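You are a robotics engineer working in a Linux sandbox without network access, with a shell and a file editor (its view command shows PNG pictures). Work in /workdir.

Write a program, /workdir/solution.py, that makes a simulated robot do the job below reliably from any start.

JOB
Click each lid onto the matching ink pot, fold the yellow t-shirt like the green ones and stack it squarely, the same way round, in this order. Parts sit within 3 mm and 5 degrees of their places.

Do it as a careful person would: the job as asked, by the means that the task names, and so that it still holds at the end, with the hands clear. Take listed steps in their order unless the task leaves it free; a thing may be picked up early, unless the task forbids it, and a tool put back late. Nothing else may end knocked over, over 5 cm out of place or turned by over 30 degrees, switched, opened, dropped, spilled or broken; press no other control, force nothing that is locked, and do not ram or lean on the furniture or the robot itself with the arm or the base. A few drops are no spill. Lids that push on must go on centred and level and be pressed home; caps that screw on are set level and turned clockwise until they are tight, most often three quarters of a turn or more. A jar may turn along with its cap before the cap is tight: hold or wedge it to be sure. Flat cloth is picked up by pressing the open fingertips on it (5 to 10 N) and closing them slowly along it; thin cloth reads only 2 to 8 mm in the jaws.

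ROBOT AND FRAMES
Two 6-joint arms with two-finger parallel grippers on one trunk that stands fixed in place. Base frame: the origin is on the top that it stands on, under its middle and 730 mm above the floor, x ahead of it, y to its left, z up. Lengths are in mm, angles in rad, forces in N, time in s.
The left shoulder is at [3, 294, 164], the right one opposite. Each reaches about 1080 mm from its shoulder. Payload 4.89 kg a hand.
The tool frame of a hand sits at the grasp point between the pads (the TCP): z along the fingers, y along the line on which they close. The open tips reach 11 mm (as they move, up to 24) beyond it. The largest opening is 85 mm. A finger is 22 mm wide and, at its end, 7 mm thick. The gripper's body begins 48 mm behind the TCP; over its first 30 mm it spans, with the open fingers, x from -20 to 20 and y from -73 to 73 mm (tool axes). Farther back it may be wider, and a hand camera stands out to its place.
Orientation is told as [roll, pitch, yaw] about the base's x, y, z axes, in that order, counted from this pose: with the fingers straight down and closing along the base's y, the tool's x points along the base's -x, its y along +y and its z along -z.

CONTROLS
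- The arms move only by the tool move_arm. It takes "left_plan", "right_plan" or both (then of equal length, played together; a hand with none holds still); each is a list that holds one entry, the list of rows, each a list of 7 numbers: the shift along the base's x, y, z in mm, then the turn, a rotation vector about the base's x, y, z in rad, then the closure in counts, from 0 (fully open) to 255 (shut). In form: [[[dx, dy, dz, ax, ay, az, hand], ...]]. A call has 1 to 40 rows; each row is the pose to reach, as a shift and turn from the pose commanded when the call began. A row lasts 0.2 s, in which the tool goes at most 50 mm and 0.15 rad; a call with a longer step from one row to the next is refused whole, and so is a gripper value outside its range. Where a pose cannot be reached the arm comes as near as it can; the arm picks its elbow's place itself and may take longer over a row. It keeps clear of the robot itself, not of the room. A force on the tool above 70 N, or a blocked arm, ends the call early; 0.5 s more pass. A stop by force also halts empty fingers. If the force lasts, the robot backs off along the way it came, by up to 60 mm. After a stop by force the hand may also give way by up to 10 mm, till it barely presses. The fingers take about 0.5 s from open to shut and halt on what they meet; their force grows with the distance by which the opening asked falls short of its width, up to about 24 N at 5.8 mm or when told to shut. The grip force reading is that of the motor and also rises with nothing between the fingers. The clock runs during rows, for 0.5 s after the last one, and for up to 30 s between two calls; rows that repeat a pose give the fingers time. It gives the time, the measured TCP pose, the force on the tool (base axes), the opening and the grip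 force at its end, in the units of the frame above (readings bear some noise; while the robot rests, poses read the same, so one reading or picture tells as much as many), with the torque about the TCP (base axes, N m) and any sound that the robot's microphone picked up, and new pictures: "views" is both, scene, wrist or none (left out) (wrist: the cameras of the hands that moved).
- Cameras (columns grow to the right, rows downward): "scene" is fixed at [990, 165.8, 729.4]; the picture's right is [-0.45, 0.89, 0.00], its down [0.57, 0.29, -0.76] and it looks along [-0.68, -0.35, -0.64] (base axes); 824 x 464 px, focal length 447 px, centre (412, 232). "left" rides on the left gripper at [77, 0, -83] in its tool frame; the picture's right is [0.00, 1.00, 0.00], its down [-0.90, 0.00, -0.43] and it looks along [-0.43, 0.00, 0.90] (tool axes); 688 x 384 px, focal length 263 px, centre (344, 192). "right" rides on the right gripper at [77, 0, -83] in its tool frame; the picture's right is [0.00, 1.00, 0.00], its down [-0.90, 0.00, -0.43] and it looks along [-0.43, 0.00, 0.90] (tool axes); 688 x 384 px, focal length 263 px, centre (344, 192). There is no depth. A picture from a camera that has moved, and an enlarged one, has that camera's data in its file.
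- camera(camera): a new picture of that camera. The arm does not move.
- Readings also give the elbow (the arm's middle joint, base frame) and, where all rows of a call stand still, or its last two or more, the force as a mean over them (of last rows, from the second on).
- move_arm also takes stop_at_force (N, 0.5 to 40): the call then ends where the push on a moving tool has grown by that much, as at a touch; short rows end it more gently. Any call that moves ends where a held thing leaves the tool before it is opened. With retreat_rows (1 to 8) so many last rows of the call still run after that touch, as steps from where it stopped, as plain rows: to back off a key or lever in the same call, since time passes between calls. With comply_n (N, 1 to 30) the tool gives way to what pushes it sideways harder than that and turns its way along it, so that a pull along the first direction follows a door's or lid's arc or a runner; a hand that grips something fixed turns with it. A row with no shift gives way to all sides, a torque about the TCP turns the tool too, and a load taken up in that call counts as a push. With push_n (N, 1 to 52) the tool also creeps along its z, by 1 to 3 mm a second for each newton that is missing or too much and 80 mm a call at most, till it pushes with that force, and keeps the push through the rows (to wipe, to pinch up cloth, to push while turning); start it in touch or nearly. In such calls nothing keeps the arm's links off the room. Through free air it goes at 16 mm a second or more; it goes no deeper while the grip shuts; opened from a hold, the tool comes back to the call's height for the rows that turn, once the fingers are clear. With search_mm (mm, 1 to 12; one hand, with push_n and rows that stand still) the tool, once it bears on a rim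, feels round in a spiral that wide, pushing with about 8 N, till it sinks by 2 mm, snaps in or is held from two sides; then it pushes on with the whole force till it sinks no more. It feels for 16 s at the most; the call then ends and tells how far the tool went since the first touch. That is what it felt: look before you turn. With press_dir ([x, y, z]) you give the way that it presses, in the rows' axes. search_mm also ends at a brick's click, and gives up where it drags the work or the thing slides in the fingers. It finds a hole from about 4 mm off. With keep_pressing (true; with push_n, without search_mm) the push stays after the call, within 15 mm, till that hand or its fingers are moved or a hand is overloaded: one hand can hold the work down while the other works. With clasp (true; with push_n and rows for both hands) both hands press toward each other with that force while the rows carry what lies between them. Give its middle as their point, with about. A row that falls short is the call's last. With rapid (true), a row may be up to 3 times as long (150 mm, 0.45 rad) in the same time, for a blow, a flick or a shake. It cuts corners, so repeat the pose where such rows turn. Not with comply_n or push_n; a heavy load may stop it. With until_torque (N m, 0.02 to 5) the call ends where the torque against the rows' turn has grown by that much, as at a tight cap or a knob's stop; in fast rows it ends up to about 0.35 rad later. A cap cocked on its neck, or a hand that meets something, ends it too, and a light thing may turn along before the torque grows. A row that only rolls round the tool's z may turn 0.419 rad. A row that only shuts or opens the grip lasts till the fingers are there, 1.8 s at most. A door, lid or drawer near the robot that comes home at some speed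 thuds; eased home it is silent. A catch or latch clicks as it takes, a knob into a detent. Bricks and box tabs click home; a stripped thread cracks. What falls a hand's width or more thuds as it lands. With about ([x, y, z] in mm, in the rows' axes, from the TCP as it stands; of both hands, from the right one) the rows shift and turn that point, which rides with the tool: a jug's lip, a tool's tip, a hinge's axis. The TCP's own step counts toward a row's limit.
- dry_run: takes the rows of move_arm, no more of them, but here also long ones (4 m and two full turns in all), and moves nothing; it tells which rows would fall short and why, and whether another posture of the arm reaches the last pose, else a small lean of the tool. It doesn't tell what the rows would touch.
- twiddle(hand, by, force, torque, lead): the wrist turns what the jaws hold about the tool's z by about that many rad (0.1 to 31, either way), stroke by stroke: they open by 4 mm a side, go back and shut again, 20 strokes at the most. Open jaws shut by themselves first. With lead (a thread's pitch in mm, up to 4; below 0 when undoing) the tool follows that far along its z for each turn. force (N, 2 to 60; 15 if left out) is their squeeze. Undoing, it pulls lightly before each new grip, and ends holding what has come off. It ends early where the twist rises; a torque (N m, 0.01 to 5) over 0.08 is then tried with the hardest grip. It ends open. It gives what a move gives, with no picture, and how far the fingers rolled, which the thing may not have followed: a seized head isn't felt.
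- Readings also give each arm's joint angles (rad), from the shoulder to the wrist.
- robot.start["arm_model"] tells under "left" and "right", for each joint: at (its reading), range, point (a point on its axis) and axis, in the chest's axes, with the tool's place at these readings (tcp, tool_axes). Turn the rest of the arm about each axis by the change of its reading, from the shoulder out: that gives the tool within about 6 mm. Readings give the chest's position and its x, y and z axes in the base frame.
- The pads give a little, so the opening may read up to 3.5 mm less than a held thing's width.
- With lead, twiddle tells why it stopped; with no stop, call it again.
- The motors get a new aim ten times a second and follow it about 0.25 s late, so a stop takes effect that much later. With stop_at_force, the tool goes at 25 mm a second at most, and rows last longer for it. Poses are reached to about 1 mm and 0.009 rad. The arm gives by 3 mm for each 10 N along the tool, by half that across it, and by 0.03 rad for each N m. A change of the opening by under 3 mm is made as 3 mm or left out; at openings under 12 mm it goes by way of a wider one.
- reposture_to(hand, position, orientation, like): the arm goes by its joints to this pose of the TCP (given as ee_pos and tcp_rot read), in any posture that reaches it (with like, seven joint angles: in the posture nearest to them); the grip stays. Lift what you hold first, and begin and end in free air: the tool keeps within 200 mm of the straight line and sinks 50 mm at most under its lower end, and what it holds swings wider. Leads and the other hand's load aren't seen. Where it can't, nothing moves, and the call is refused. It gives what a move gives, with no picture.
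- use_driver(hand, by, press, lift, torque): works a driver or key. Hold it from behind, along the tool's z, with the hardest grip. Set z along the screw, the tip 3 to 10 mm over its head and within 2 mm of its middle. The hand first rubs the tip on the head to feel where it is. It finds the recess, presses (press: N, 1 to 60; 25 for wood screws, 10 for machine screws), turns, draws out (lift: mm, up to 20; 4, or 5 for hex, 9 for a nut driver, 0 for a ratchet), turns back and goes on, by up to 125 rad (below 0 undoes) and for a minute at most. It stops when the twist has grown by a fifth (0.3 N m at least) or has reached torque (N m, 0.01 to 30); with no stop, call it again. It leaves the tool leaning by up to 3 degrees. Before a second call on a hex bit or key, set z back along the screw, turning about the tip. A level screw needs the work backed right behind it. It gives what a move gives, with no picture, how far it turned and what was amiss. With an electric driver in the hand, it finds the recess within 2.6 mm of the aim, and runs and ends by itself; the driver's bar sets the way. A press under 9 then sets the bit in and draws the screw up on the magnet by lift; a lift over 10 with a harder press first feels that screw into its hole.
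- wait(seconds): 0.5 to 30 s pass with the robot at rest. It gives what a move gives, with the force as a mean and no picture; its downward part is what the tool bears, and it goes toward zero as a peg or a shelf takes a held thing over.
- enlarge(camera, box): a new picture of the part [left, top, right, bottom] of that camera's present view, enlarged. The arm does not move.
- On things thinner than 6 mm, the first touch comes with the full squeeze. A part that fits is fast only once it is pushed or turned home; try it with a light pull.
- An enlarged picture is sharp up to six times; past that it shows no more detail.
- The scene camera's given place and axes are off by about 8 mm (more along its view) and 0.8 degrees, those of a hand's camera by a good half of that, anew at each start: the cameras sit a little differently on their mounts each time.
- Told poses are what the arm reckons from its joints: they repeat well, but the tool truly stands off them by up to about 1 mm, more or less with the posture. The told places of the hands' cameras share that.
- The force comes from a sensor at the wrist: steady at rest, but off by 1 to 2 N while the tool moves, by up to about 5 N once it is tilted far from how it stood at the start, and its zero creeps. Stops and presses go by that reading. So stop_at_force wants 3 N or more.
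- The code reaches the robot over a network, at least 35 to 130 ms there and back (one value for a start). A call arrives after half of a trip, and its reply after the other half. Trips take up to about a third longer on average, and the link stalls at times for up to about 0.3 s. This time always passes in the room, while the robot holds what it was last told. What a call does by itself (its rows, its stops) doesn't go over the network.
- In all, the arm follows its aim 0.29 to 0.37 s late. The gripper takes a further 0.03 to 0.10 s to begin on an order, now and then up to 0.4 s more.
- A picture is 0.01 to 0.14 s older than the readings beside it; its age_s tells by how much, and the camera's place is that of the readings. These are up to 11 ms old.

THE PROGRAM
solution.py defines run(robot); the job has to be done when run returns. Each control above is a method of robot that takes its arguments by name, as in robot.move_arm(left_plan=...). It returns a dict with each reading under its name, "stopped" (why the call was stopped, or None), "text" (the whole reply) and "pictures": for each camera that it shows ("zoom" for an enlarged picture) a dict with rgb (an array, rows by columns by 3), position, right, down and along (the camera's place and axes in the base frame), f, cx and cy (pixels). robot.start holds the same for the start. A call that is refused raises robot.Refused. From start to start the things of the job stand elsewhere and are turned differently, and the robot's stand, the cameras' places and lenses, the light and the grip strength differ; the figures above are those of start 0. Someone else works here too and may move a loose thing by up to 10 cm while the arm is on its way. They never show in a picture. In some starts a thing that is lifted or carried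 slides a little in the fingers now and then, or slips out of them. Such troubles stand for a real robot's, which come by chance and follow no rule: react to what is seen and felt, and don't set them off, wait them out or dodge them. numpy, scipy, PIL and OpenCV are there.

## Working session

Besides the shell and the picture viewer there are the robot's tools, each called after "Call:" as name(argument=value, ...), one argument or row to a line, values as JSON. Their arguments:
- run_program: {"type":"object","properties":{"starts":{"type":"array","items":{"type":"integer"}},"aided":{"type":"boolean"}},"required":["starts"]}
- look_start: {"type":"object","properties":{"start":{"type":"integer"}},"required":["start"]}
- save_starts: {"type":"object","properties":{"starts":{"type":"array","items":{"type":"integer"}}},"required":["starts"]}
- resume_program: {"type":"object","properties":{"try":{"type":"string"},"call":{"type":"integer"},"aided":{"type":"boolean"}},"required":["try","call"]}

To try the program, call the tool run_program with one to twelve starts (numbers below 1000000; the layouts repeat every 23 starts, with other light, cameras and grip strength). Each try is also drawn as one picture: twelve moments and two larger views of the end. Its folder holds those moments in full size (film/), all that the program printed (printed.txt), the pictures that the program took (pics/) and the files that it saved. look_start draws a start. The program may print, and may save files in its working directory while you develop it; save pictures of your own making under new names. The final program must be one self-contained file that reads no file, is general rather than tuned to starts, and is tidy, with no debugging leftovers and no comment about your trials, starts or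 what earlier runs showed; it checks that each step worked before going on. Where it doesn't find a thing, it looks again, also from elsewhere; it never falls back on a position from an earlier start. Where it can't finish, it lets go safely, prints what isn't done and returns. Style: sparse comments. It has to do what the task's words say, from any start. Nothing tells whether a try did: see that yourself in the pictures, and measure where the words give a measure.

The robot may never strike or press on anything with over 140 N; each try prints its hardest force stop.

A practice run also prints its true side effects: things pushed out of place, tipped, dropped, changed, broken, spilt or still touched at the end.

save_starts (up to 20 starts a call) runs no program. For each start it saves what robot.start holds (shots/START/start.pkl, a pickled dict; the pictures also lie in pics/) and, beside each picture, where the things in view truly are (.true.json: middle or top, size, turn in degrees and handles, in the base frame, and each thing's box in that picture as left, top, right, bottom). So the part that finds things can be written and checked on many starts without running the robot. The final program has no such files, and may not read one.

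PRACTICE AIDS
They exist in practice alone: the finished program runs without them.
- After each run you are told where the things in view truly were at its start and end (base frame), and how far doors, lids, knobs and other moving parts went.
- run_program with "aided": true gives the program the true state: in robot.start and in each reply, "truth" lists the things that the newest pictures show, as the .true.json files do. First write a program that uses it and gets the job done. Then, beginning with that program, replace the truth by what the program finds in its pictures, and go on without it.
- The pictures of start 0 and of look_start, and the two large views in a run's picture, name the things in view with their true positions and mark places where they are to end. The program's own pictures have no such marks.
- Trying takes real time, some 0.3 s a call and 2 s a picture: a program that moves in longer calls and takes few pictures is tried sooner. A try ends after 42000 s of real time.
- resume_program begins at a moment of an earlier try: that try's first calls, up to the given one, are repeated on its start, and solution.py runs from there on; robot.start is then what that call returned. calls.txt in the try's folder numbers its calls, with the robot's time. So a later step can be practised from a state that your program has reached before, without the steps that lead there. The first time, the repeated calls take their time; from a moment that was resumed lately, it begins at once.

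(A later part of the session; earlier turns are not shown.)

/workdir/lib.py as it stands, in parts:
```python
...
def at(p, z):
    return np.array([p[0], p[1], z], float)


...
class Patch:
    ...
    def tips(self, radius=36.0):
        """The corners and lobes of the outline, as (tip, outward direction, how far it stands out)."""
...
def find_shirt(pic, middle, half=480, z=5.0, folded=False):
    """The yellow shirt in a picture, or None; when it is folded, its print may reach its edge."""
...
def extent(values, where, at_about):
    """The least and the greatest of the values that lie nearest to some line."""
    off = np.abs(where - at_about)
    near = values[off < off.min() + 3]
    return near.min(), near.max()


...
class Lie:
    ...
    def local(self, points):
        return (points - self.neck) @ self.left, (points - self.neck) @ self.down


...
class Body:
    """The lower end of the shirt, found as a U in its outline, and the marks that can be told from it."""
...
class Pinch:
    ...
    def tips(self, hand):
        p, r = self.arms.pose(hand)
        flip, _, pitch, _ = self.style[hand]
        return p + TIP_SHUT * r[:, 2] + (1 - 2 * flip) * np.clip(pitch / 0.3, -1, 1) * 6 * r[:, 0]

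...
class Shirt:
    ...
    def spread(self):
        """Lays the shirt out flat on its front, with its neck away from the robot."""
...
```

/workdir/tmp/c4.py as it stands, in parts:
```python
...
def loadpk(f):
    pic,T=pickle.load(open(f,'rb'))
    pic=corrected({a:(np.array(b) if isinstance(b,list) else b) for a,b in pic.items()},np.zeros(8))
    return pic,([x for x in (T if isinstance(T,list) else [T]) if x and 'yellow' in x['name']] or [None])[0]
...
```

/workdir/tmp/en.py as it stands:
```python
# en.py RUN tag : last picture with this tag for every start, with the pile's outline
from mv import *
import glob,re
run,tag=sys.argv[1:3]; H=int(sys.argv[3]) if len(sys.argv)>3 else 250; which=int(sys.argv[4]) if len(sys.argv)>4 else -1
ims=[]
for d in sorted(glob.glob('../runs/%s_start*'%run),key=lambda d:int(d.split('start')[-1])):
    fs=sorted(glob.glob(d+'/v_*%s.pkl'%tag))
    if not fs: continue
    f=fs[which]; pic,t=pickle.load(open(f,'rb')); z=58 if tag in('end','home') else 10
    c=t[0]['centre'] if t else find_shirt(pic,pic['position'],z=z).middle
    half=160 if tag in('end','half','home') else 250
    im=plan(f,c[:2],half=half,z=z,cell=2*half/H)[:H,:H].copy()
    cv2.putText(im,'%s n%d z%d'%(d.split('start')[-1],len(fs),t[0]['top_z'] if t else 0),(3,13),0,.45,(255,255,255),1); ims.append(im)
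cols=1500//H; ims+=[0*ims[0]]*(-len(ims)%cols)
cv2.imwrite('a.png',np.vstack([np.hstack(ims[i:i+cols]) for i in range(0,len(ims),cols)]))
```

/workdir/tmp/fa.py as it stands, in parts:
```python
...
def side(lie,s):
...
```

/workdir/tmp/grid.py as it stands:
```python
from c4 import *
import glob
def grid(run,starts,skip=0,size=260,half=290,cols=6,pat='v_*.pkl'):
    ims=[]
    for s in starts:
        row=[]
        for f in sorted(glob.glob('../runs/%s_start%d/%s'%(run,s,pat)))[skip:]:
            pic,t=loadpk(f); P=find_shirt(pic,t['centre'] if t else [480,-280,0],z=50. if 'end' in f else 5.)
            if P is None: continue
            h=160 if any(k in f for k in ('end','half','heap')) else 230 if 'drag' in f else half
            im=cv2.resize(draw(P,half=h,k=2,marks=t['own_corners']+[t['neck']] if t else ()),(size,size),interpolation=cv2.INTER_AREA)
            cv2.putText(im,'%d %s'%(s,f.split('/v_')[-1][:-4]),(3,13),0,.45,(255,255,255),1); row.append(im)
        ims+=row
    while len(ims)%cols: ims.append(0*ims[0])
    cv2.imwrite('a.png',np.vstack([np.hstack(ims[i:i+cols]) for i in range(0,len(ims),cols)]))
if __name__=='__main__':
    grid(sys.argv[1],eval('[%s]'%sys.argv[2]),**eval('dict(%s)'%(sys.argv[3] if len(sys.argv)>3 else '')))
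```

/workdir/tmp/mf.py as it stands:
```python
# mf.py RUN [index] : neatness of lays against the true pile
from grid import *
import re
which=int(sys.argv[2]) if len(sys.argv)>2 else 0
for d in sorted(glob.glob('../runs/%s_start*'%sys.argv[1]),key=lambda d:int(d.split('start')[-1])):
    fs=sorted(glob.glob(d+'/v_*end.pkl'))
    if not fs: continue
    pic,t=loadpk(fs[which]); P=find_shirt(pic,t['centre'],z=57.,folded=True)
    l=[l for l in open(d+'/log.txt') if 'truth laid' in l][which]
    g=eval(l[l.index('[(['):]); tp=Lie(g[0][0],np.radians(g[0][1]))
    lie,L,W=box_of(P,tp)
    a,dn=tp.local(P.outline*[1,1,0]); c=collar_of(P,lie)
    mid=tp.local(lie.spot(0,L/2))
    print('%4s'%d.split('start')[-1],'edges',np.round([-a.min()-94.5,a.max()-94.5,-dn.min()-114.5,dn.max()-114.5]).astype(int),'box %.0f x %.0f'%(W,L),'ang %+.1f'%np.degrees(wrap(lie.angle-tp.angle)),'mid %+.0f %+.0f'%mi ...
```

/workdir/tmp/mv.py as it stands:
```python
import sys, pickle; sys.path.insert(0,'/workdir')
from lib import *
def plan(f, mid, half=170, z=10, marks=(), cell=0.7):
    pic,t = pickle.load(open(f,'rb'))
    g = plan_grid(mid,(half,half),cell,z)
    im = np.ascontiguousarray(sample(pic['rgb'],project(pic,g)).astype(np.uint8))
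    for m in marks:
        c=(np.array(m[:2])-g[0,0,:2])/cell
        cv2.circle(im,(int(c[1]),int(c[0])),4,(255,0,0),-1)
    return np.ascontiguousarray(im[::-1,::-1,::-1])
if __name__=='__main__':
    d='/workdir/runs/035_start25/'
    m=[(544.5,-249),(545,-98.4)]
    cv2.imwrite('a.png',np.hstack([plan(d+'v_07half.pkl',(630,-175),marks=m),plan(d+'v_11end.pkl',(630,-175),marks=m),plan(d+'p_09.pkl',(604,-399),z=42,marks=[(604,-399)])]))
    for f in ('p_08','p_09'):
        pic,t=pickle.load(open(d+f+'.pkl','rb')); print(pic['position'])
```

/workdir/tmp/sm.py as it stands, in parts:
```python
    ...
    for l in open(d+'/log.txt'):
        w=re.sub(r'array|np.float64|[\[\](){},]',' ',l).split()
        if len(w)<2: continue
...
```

View /workdir/tmp/a.png

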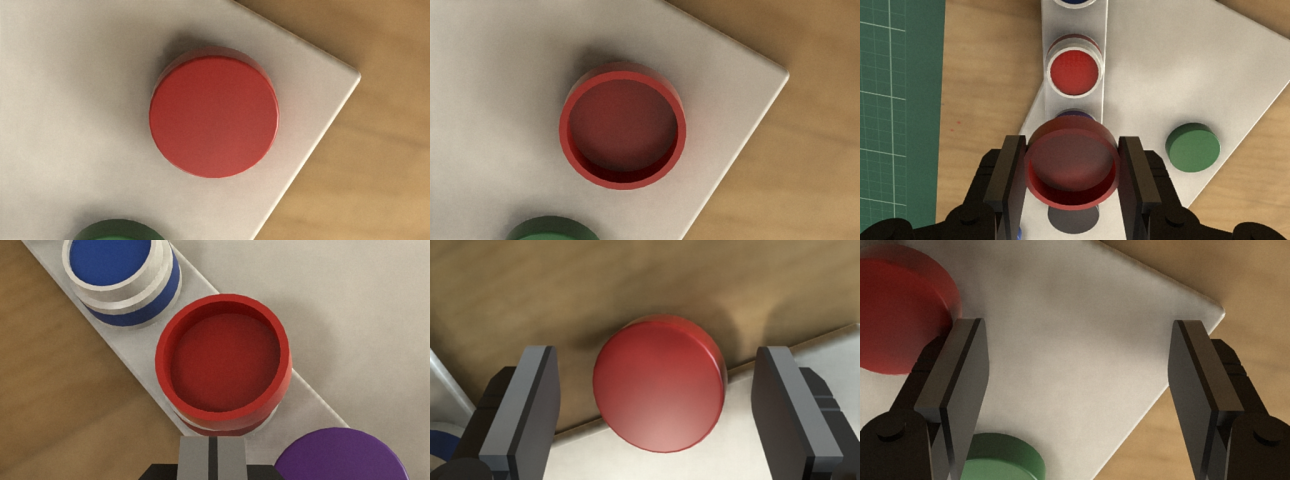

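```bash
cd /workdir/tmp && cat sq.py | head -30; NOZ=1 H=290 python sq.py 045 164:1:3 168:1:3 183:1:9 >/dev/null; for s in 164 168; do grep -E "table|goals|pair|span|draw|body|pinch" ../runs/045_start$s/log.txt | head -12 | sed 's/array//g;s/np.float64//g' | cut -c1-170; done
```

```text
# sq.py RUN start:first:count ... : plan views and peeks in order
from grid import *
import os
ims=[]; H=int(os.environ.get('H',215))
for a in sys.argv[2:]:
    s,first,n=map(int,a.split(':'))
    fs=sorted(glob.glob('../runs/%s_start%d/[vz]_*'%(sys.argv[1],s)),key=lambda f:os.path.basename(f)[2:])
    if os.environ.get('NOZ'): fs=[f for f in fs if '/v_' in f]
    for f in fs[first:first+n]:
        n=os.path.basename(f)
        if n[0]=='z':
            im=cv2.imread(f); h,w=im.shape[:2]; im=im[:,(w-h)//2:(w+h)//2]
        else:
            pic,t=loadpk(f); P=find_shirt(pic,t['centre'] if t else [480,-280,0],z=5.)
            if P is None: continue
            im=draw(P,half=170 if P.area<50000 else 280,k=2,marks=t['own_corners']+[t['neck']] if t else ())
        im=cv2.resize(im,(H,H),interpolation=cv2.INTER_AREA); cv2.putText(im,'%d %s'%(s,n[2:-4]),(3,13),0,.45,(255,255,255),1); ims.append(im)
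cols=1505//H; ims+=[0*ims[0]]*(-len(ims)%cols)
cv2.imwrite('a.png',np.vstack([np.hstack(ims[i:i+cols]) for i in range(0,len(ims),cols)]))
[307] table [ 378.1 -258.7    0. ] 0.0 536.0 448.0 223.0 251.0
[734] goals [((16.7), ([ 589.9, -212.2]), 173), ((17.9), ([ 565.6, -235.4]), 166), ((19.9), ([ 578.5, -277.9]), 159), ((26.2), ([ 601.3, -198.7]), 180), ((28.6), ([ 528.5
[760] body 0.42 [inf inf] 0.0 170 24096.0 [ 117.4 -997.2] -112
[873] pinch {'right': (([1., 0., 0., 1.]), ([ 247.5, -629.1,    5.5]), 2.0)} []
[999] body 0.63 [inf inf] 0.0 141 42472.0 [ -61.2 -433.5] 168
[999] pair ['cuff2:25', 'hem0:17'] apart 367
[1231] pinch {'left': (([0. , 0.3, 0.6, 1. ]), ([ 389.9, -380.3,    3. ]), 8.0), 'right': (([ 0. , -0.6, -0.6,  1. ]), ([ 175.7, -629.7,    5.2]), 4.0)} []
[1444] span 446.37439445276675 447.0
[1626] draw 260.0 [45.2 50.9]
[1688] pinch {'right': (([0. , 0. , 0.6, 0.5]), ([ 529.3, -333. ,    3.2]), 3.6), 'left': (([0., 0., 0., 1.]), ([559. , -31.4,   3. ]), 3.6)} []
[1806] body 0.64 [inf inf] 0.0 178 62856.0 [  -4.8 -143.1] -176
[1807] pair ['cuff2:16', 'hem1:18'] apart 297
[334] table [ 522.5 -265.3    0. ] 0.0 547.9998779296875 439.9999084472656 220.9999542236328 251.9999542236328
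[582] goals [((7.6), ([ 735.7, -205.3]), 180), ((7.7), ([ 734.3, -218.9]), 173), ((7.9), ([ 730. , -232.1]), 166), ((9.7), ([ 734.3, -201.8]), 187), ((10.2), ([ 722.9, -2
[608] body 0.43 [inf inf] 0.0 57 26112.0 [  -5.4 -711.3] -148
[655] pinch {'right': (([1., 0., 0., 1.]), ([ 422.1, -614.9,    6.4]), 2.9)} []
[745] body 0.62 [inf inf] 0.0 311 39360.0 [  51.1 -402.7] 172
[745] pair ['cuff2:9', 'cuff3:38'] apart 328
[1038] pinch {'left': (([0. , 0. , 0.6, 1. ]), ([ 494.7, -317.3,    3.2]), 7.6), 'right': (([ 1. ,  0. , -0.3,  1. ]), ([ 427.9, -614.5,    3.4]), 6.8)} []
[1201] span 446.5055762908931 447.0
[1440] body 0.81 [162.  15.] 0.0 454 86792.0 [ 946.2 -206.9] -1
[1440] pair ['cuff2:6', 'hem1:14'] apart 252
[1665] pinch {'right': (([ 1. , -0.3,  0. ,  1. ]), ([757.7,  20.4,   4.7]), 8.3), 'left': (([ 1. , -0.6, -0.3,  0. ]), ([541. , -78.7,   4.7]), 3.6)} []
[1809] span 351.688854439986 490
```

View /workdir/tmp/a.png

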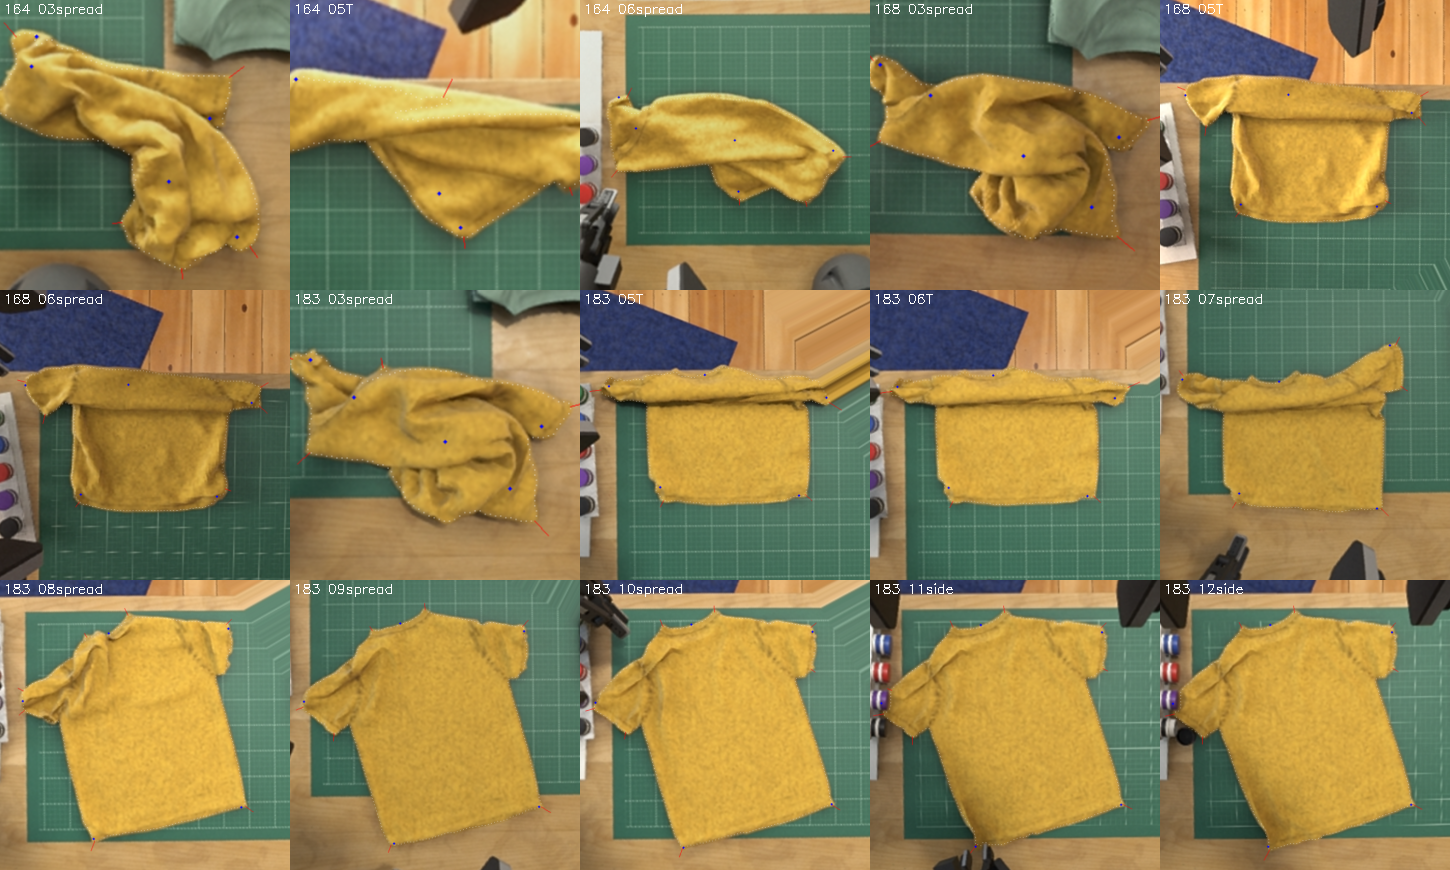

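```bash
cd /workdir/tmp && NOZ=1 H=215 python sq.py 045 164:4:7 168:4:7 183:10:12 >/dev/null; grep -E "body" ../runs/045_start168/log.txt | tail -6 | cut -c1-100; grep -E "pair|span|body|pinch|move|LOST" ../runs/045_start183/log.txt | tail -24 | sed 's/array//g;s/np.float64//g;s/  */ /g' | cut -c1-250
```

```text
[2469] body 0.9 [127.  14.] 3236.0 316 100792.0 [ 216.8 -506.6] -125
[2839] body 0.95 [50. 13.] 0.0 462 127436.0 [ 517.1 -448.8] -77
[3267] body 0.99 [14.  3.] 6352.0 460 138176.0 [ 728.2 -261.5] -4
[3493] body 0.98 [10. 20.] 0.0 333 122272.0 [ 145.5 -130.2] 148
[3722] body 1.0 [10.  3.] 6396.0 425 140820.0 [ 717.6 -238.7] -9
    body, self.stacked = self.spread(), None
[2207] pinch {'right': (([0. , 0. , 0.3, 0.5]), ([ 675.5, -280.4, 2.6]), 4.0), 'left': (([ 1. , 0. , -0.3, 1. ]), ([594.4, -72.8, 2.8]), 3.1)} []
[2242] move True {'right': (([ 762.6, -245. , 8.3]), 3.6, ([ 1.8, -1.4, 0.9])), 'left': (([686.2, -49.6, 9.1]), 3.1, ([-0.5, -0.1, -1.2]))} []
[2261] body 1.0 [15. 10.] 0.0 446 136532.0 [ 771.1 -138.2] 18
[2363] pinch {'right': (([1., 0., 0., 1.]), ([600.5, 11.3, 2.7]), 0.0), 'left': (([ 0. , -0.3, 0. , 0.5]), ([ 362.4, -141.2, 4.8]), 3.1)} []
[2469] pinch {'right': (([1. , 0.3, 0. , 1. ]), ([586.5, 9.6, 13. ]), 0.0), 'left': (([0. , 0. , 0. , 0.5]), ([ 363.8, -151.2, 2.2]), 3.1)} []
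[2530] pinch {'right': (([1. , 0.3, 0. , 1. ]), ([580.6, 25.9, 39.5]), 37.9), 'left': (([1. , 0. , 0. , 0.5]), ([ 350.5, -139.2, 34.8]), 38.4)} ['stops so far: 1, the hardest at 70 N', 'stopped in row 3 (right hand): the force on the tool passed its 
[2753] pinch {'right': (([0., 0., 0., 1.]), ([ 738.1, -350. , 2.6]), 3.6), 'left': (([ 0. , -0.3, 0. , 1. ]), ([ 424.4, -390. , 4.4]), 2.9)} ['stops so far: 1, the hardest at 70 N']
[2819] move True {'right': (([ 674.2, -162.6, 17.3]), 3.6, ([-1.2, -0.3, 0.3])), 'left': (([ 400.3, -304.8, 9.7]), 2.9, ([ 0.1, -0.5, 3. ]))} ['stops so far: 1, the hardest at 70 N']
[2857] pinch {'right': (([1., 0., 0., 1.]), ([592.8, 43.7, 45.4]), 38.4)} ['stops so far: 2, the hardest at 70 N', 'stopped in row 3 (right hand): the force on the tool passed its limit at 70 N (the readings are from after the stop); the commanded po
[2976] pinch {'right': (([1., 0., 0., 1.]), ([600.9, 17.9, 12. ]), 41.5)} ['stops so far: 2, the hardest at 70 N']
[3103] pinch {'right': (([1., 0., 0., 1.]), ([615. , 10.7, 24.7]), 26.8)} ['stops so far: 2, the hardest at 70 N']
[3114] move False {'right': (([624.1, -21.1, 56.4]), 0.0, ([ 0.9, 0.8, -0.9]))} ['stops so far: 2, the hardest at 70 N', 'stopped in row 5 (right hand): the held thing left the tool; the commanded pose is now the measured one']
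[3126] body 0.75 [inf inf] 0.0 381 92668.0 [432.5 127.1] 104
[3127] pair ['cuff2:40', 'hem1:2'] apart 349
[3297] pinch {'right': (([ 1. , -0.3, 0.3, 1. ]), ([675.2, -41.9, 8.3]), 0.0), 'left': (([ 1. , 0. , -0.3, 0.5]), ([ 348.6, -148.4, 2.1]), 3.6)} ['stops so far: 2, the hardest at 70 N']
[3297] note LOST
[3322] body 0.75 [inf inf] 0.0 392 96808.0 [430.2 125.8] 104
[3408] pinch {'right': (([1., 0., 0., 1.]), ([ 773.2, -190.4, 2.8]), 2.9)} ['stops so far: 2, the hardest at 70 N']
[3436] move True {'right': (([763.7, -32.2, 34.6]), 2.9, ([ 0. , -12.3, 41.5]))} ['stops so far: 2, the hardest at 70 N']
[3474] body 0.79 [inf inf] 28.0 267 74572.0 [327.6 106. ] 128
[3474] pair ['cuff3:110', 'hem0:69'] apart 433
[3808] pinch {'left': (([1. , 0. , 0.6, 0.5]), ([773.1, -31.7, 13.3]), 31.9), 'right': (([ 1. , 0. , -0.3, 0.5]), ([ 471. , -314.9, 4.4]), 6.8)} ['stops so far: 2, the hardest at 70 N']
[3808] note LOST
 body, self.stacked = self.spread(), None
```

View /workdir/tmp/a.png

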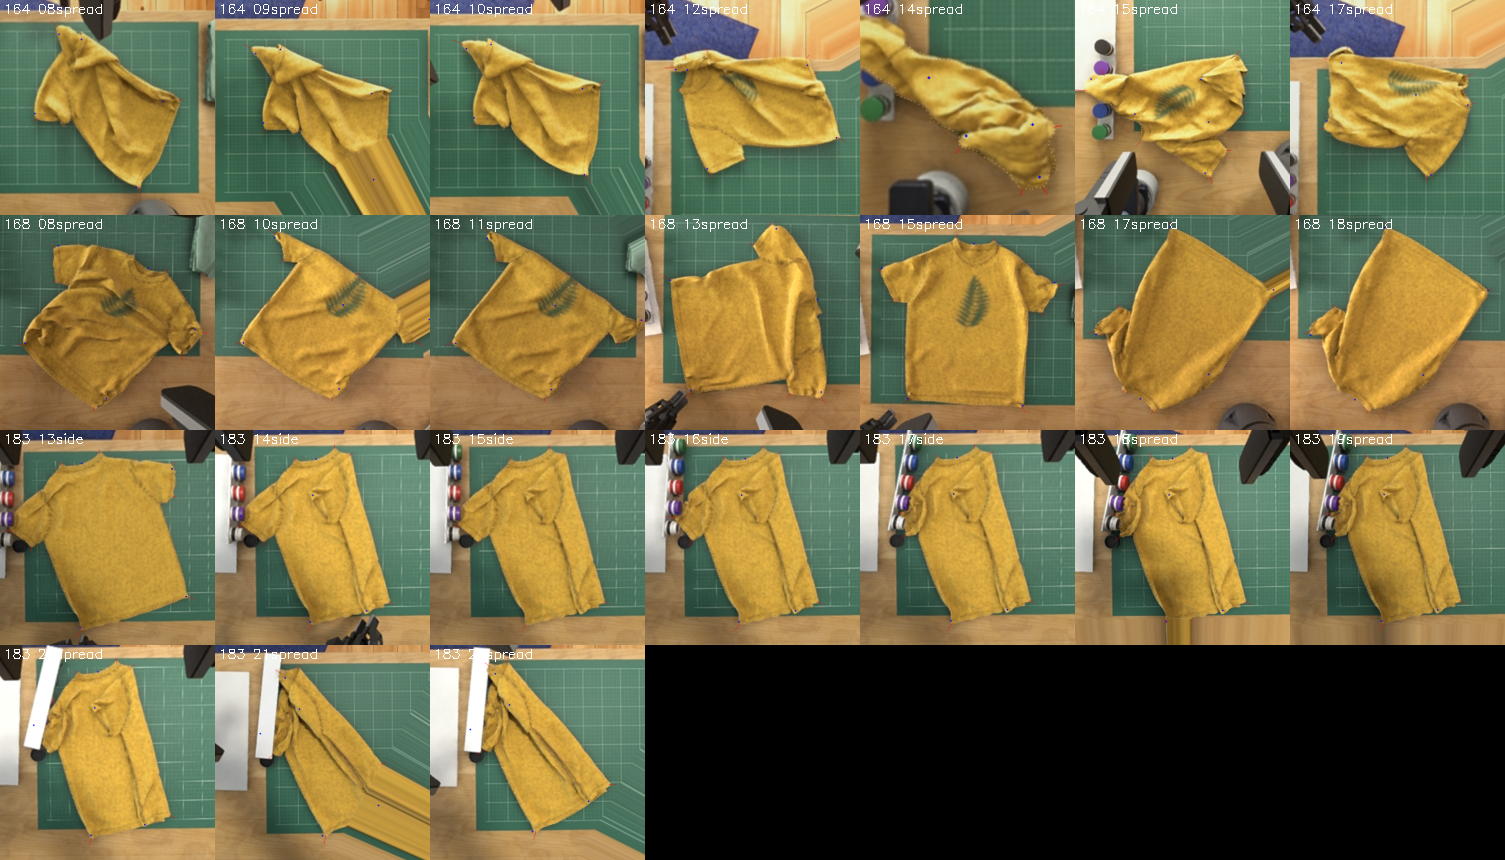

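```bash
cd /workdir/tmp && python en.py 045 end 165 0 >/dev/null; cp a.png b.png; python en.py 045 end 165 -1 >/dev/null; python - <<'EOF'
import cv2,numpy as np
cv2.imwrite('a.png',np.vstack([cv2.imread('b.png'),cv2.imread('a.png')]))
EOF
python mf.py 045 0 | grep -v ^collar | cut -c1-70
cat > t1.py <<'EOF'
from grid import *
d='../runs/045_start164'
pic,t=loadpk(d+'/v_03spread.pkl'); P=find_shirt(pic,t['centre'],z=8.)
print([l for l in open(d+'/log.txt') if '] pile' in l])
for p,o,s in P.tips(): print(p.round(),o.round(2),round(s,2))
EOF
python t1.py
```

```text
 161 edges [ 1 10 -1  0] box 191 x 225 ang -3.8 mid +3 -5 true -0 +8 o
 165 edges [13  9  2 -5] box 197 x 221 ang +0.0 mid -5 -7 true -7 +3 o
 169 edges [22  9  9 -7] box 212 x 232 ang +0.8 mid -7 -9 true -5 +5 o
 170 edges [ 1  2 -3 -7] box 186 x 220 ang -1.3 mid -2 -3 true +1 +5 o
 171 edges [ 0 -3 -1  1] box 177 x 232 ang -4.4 mid -3 -2 true -1 +14 
 172 edges [17  0 -2 -6] box 197 x 219 ang +2.6 mid -7 -3 true -6 +5 o
 173 edges [ 1 -5  1  2] box 178 x 228 ang -3.0 mid -3 -4 true -5 +5 o
 177 edges [11  6 -3 -4] box 198 x 221 ang -3.0 mid -6 -4 true -5 +7 o
 181 edges [ 5  9  1 -7] box 186 x 226 ang -6.8 mid +4 -8 true -1 +0 o
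['[319] pile 0.79 [ 478.1 -638.8] 2.5 [([481.0, -642.0], 2.0), ([482.0, -646.0], -1.0)]\n']
[ 155. -643.    8.] [-0.83 -0.56 -0.  ] 0.15
[ 353. -621.    8.] [ 0.65 -0.76 -0.  ] 0.21
[ 399. -371.    8.] [ 0.7   0.71 -0.  ] 0.23
[ 325. -345.    8.] [-0.07  1.   -0.  ] 0.18
[ 183. -495.    8.] [-0.02  1.   -0.  ] 0.13
[ 129. -565.    8.] [-1.   -0.06 -0.  ] 0.12
```

View /workdir/tmp/a.png

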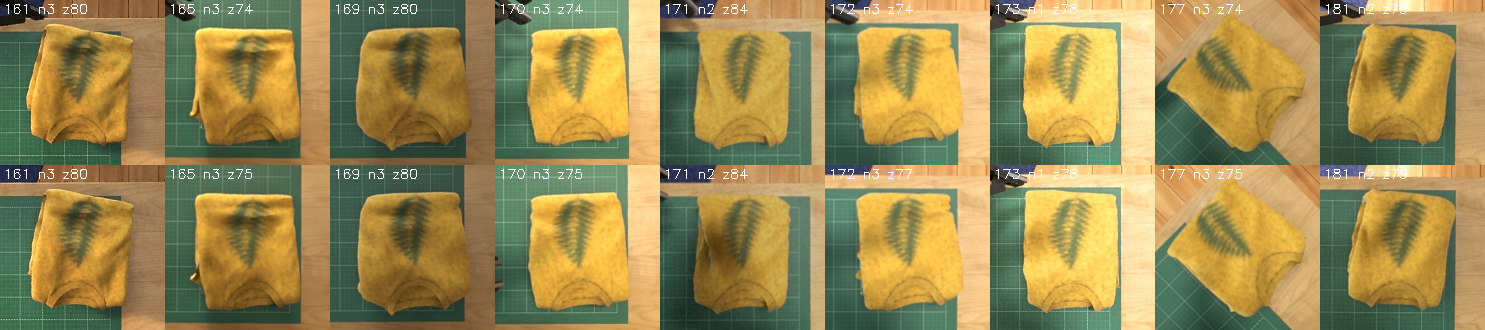

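```bash
cd /workdir/tmp && cat > sf.py <<'EOF'
from grid import *
R=[]
for d in sorted(sum([glob.glob('../runs/%s_start*'%r) for r in sys.argv[1:]],[])):
    fs=sorted(glob.glob(d+'/v_*side.pkl'))
    if not fs or not glob.glob(d+'/v_*half.pkl'): continue
    f0=[f for f in sorted(glob.glob(d+'/v_*spread.pkl')) if f<fs[0]][-1]
    pic,t=loadpk(f0); B=Body(find_shirt(pic,t['centre'])); lie=B.lie
    for f in fs:
        pic,t=loadpk(f); P=find_shirt(pic,t['centre']); a,dn=lie.local(P.points*[1,1,0])
        if abs(a).max()<150 and P.cut<25: break
    e=np.array([extent(a,dn,r) for r in (40,110,190,300,405)]); n=lie.local(at(t['neck'],0))[0]
    R.append([*-e[:,0],*e[:,1],n])
    print(d[-3:],(-e[:,0]).round().astype(int),e[:,1].round().astype(int),'neck %+.0f'%n,'cuffs',*[np.round(lie.local(B.cuff[s])).astype(int) for s in(-1,1)])
print(np.median(R,0).round(),np.std(R,0).round(1))
EOF
python sf.py 044 045; python en.py 045 side 165 -1 > /dev/null
```

```text
139 [85 91 91 90 93] [84 84 85 89 82] neck -1 cuffs [-223   89] [241 102]
140 [89 91 91 89 87] [87 87 85 83 79] neck -2 cuffs [-235   96] [227 126]
143 [78 86 89 92 87] [93 90 88 89 91] neck +5 cuffs [-224   98] [232 126]
144 [93 98 97 82 68] [88 92 94 92 86] neck -5 cuffs [-222  106] [226 100]
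152 [90 90 95 96 93] [88 88 89 88 81] neck +0 cuffs [-229   93] [239 107]
153 [86 88 87 86 78] [91 90 91 91 88] neck +4 cuffs [-217   91] [240 103]
155 [83 90 93 93 86] [93 91 91 91 79] neck +4 cuffs [-222   74] [239 105]
156 [ 96  94 100  94  79] [84 90 92 92 89] neck -7 cuffs [-210  118] [221 103]
157 [79 85 87 86 80] [91 89 83 76 73] neck +5 cuffs [-220   92] [236 100]
159 [85 91 97 94 87] [76 76 77 67 60] neck +5 cuffs [-223  106] [219 103]
161 [91 89 83 91 86] [90 88 89 91 88] neck -5 cuffs [-242   87] [219 130]
165 [ 92  94  99 103  96] [85 85 87 93 81] neck -1 cuffs [-211   73] [242 106]
169 [107 108 117 114  90] [89 93 92 91 82] neck -9 cuffs [-203  129] [228  98]
170 [89 90 88 96 99] [85 89 90 88 77] neck -0 cuffs [-221   82] [243 100]
171 [93 95 94 93 88] [75 79 81 67 94] neck +1 cuffs [-234   99] [235 104]
172 [89 88 88 90 86] [81 90 90 90 86] neck -3 cuffs [-213   84] [238  99]
173 [87 91 92 91 86] [73 77 82 81 76] neck -2 cuffs [-229  113] [201 102]
177 [89 94 97 94 91] [80 90 92 92 86] neck -2 cuffs [-210  102] [233 101]
181 [72 79 86 89 82] [ 95  92  87  72 100] neck +11 cuffs [-214   82] [239 103]
[89. 91. 92. 92. 87. 87. 89. 89. 89. 82. -1.] [7.3 5.6 7.2 6.5 6.9 6.2 4.8 4.4 8.4 8.4 4.7]
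```

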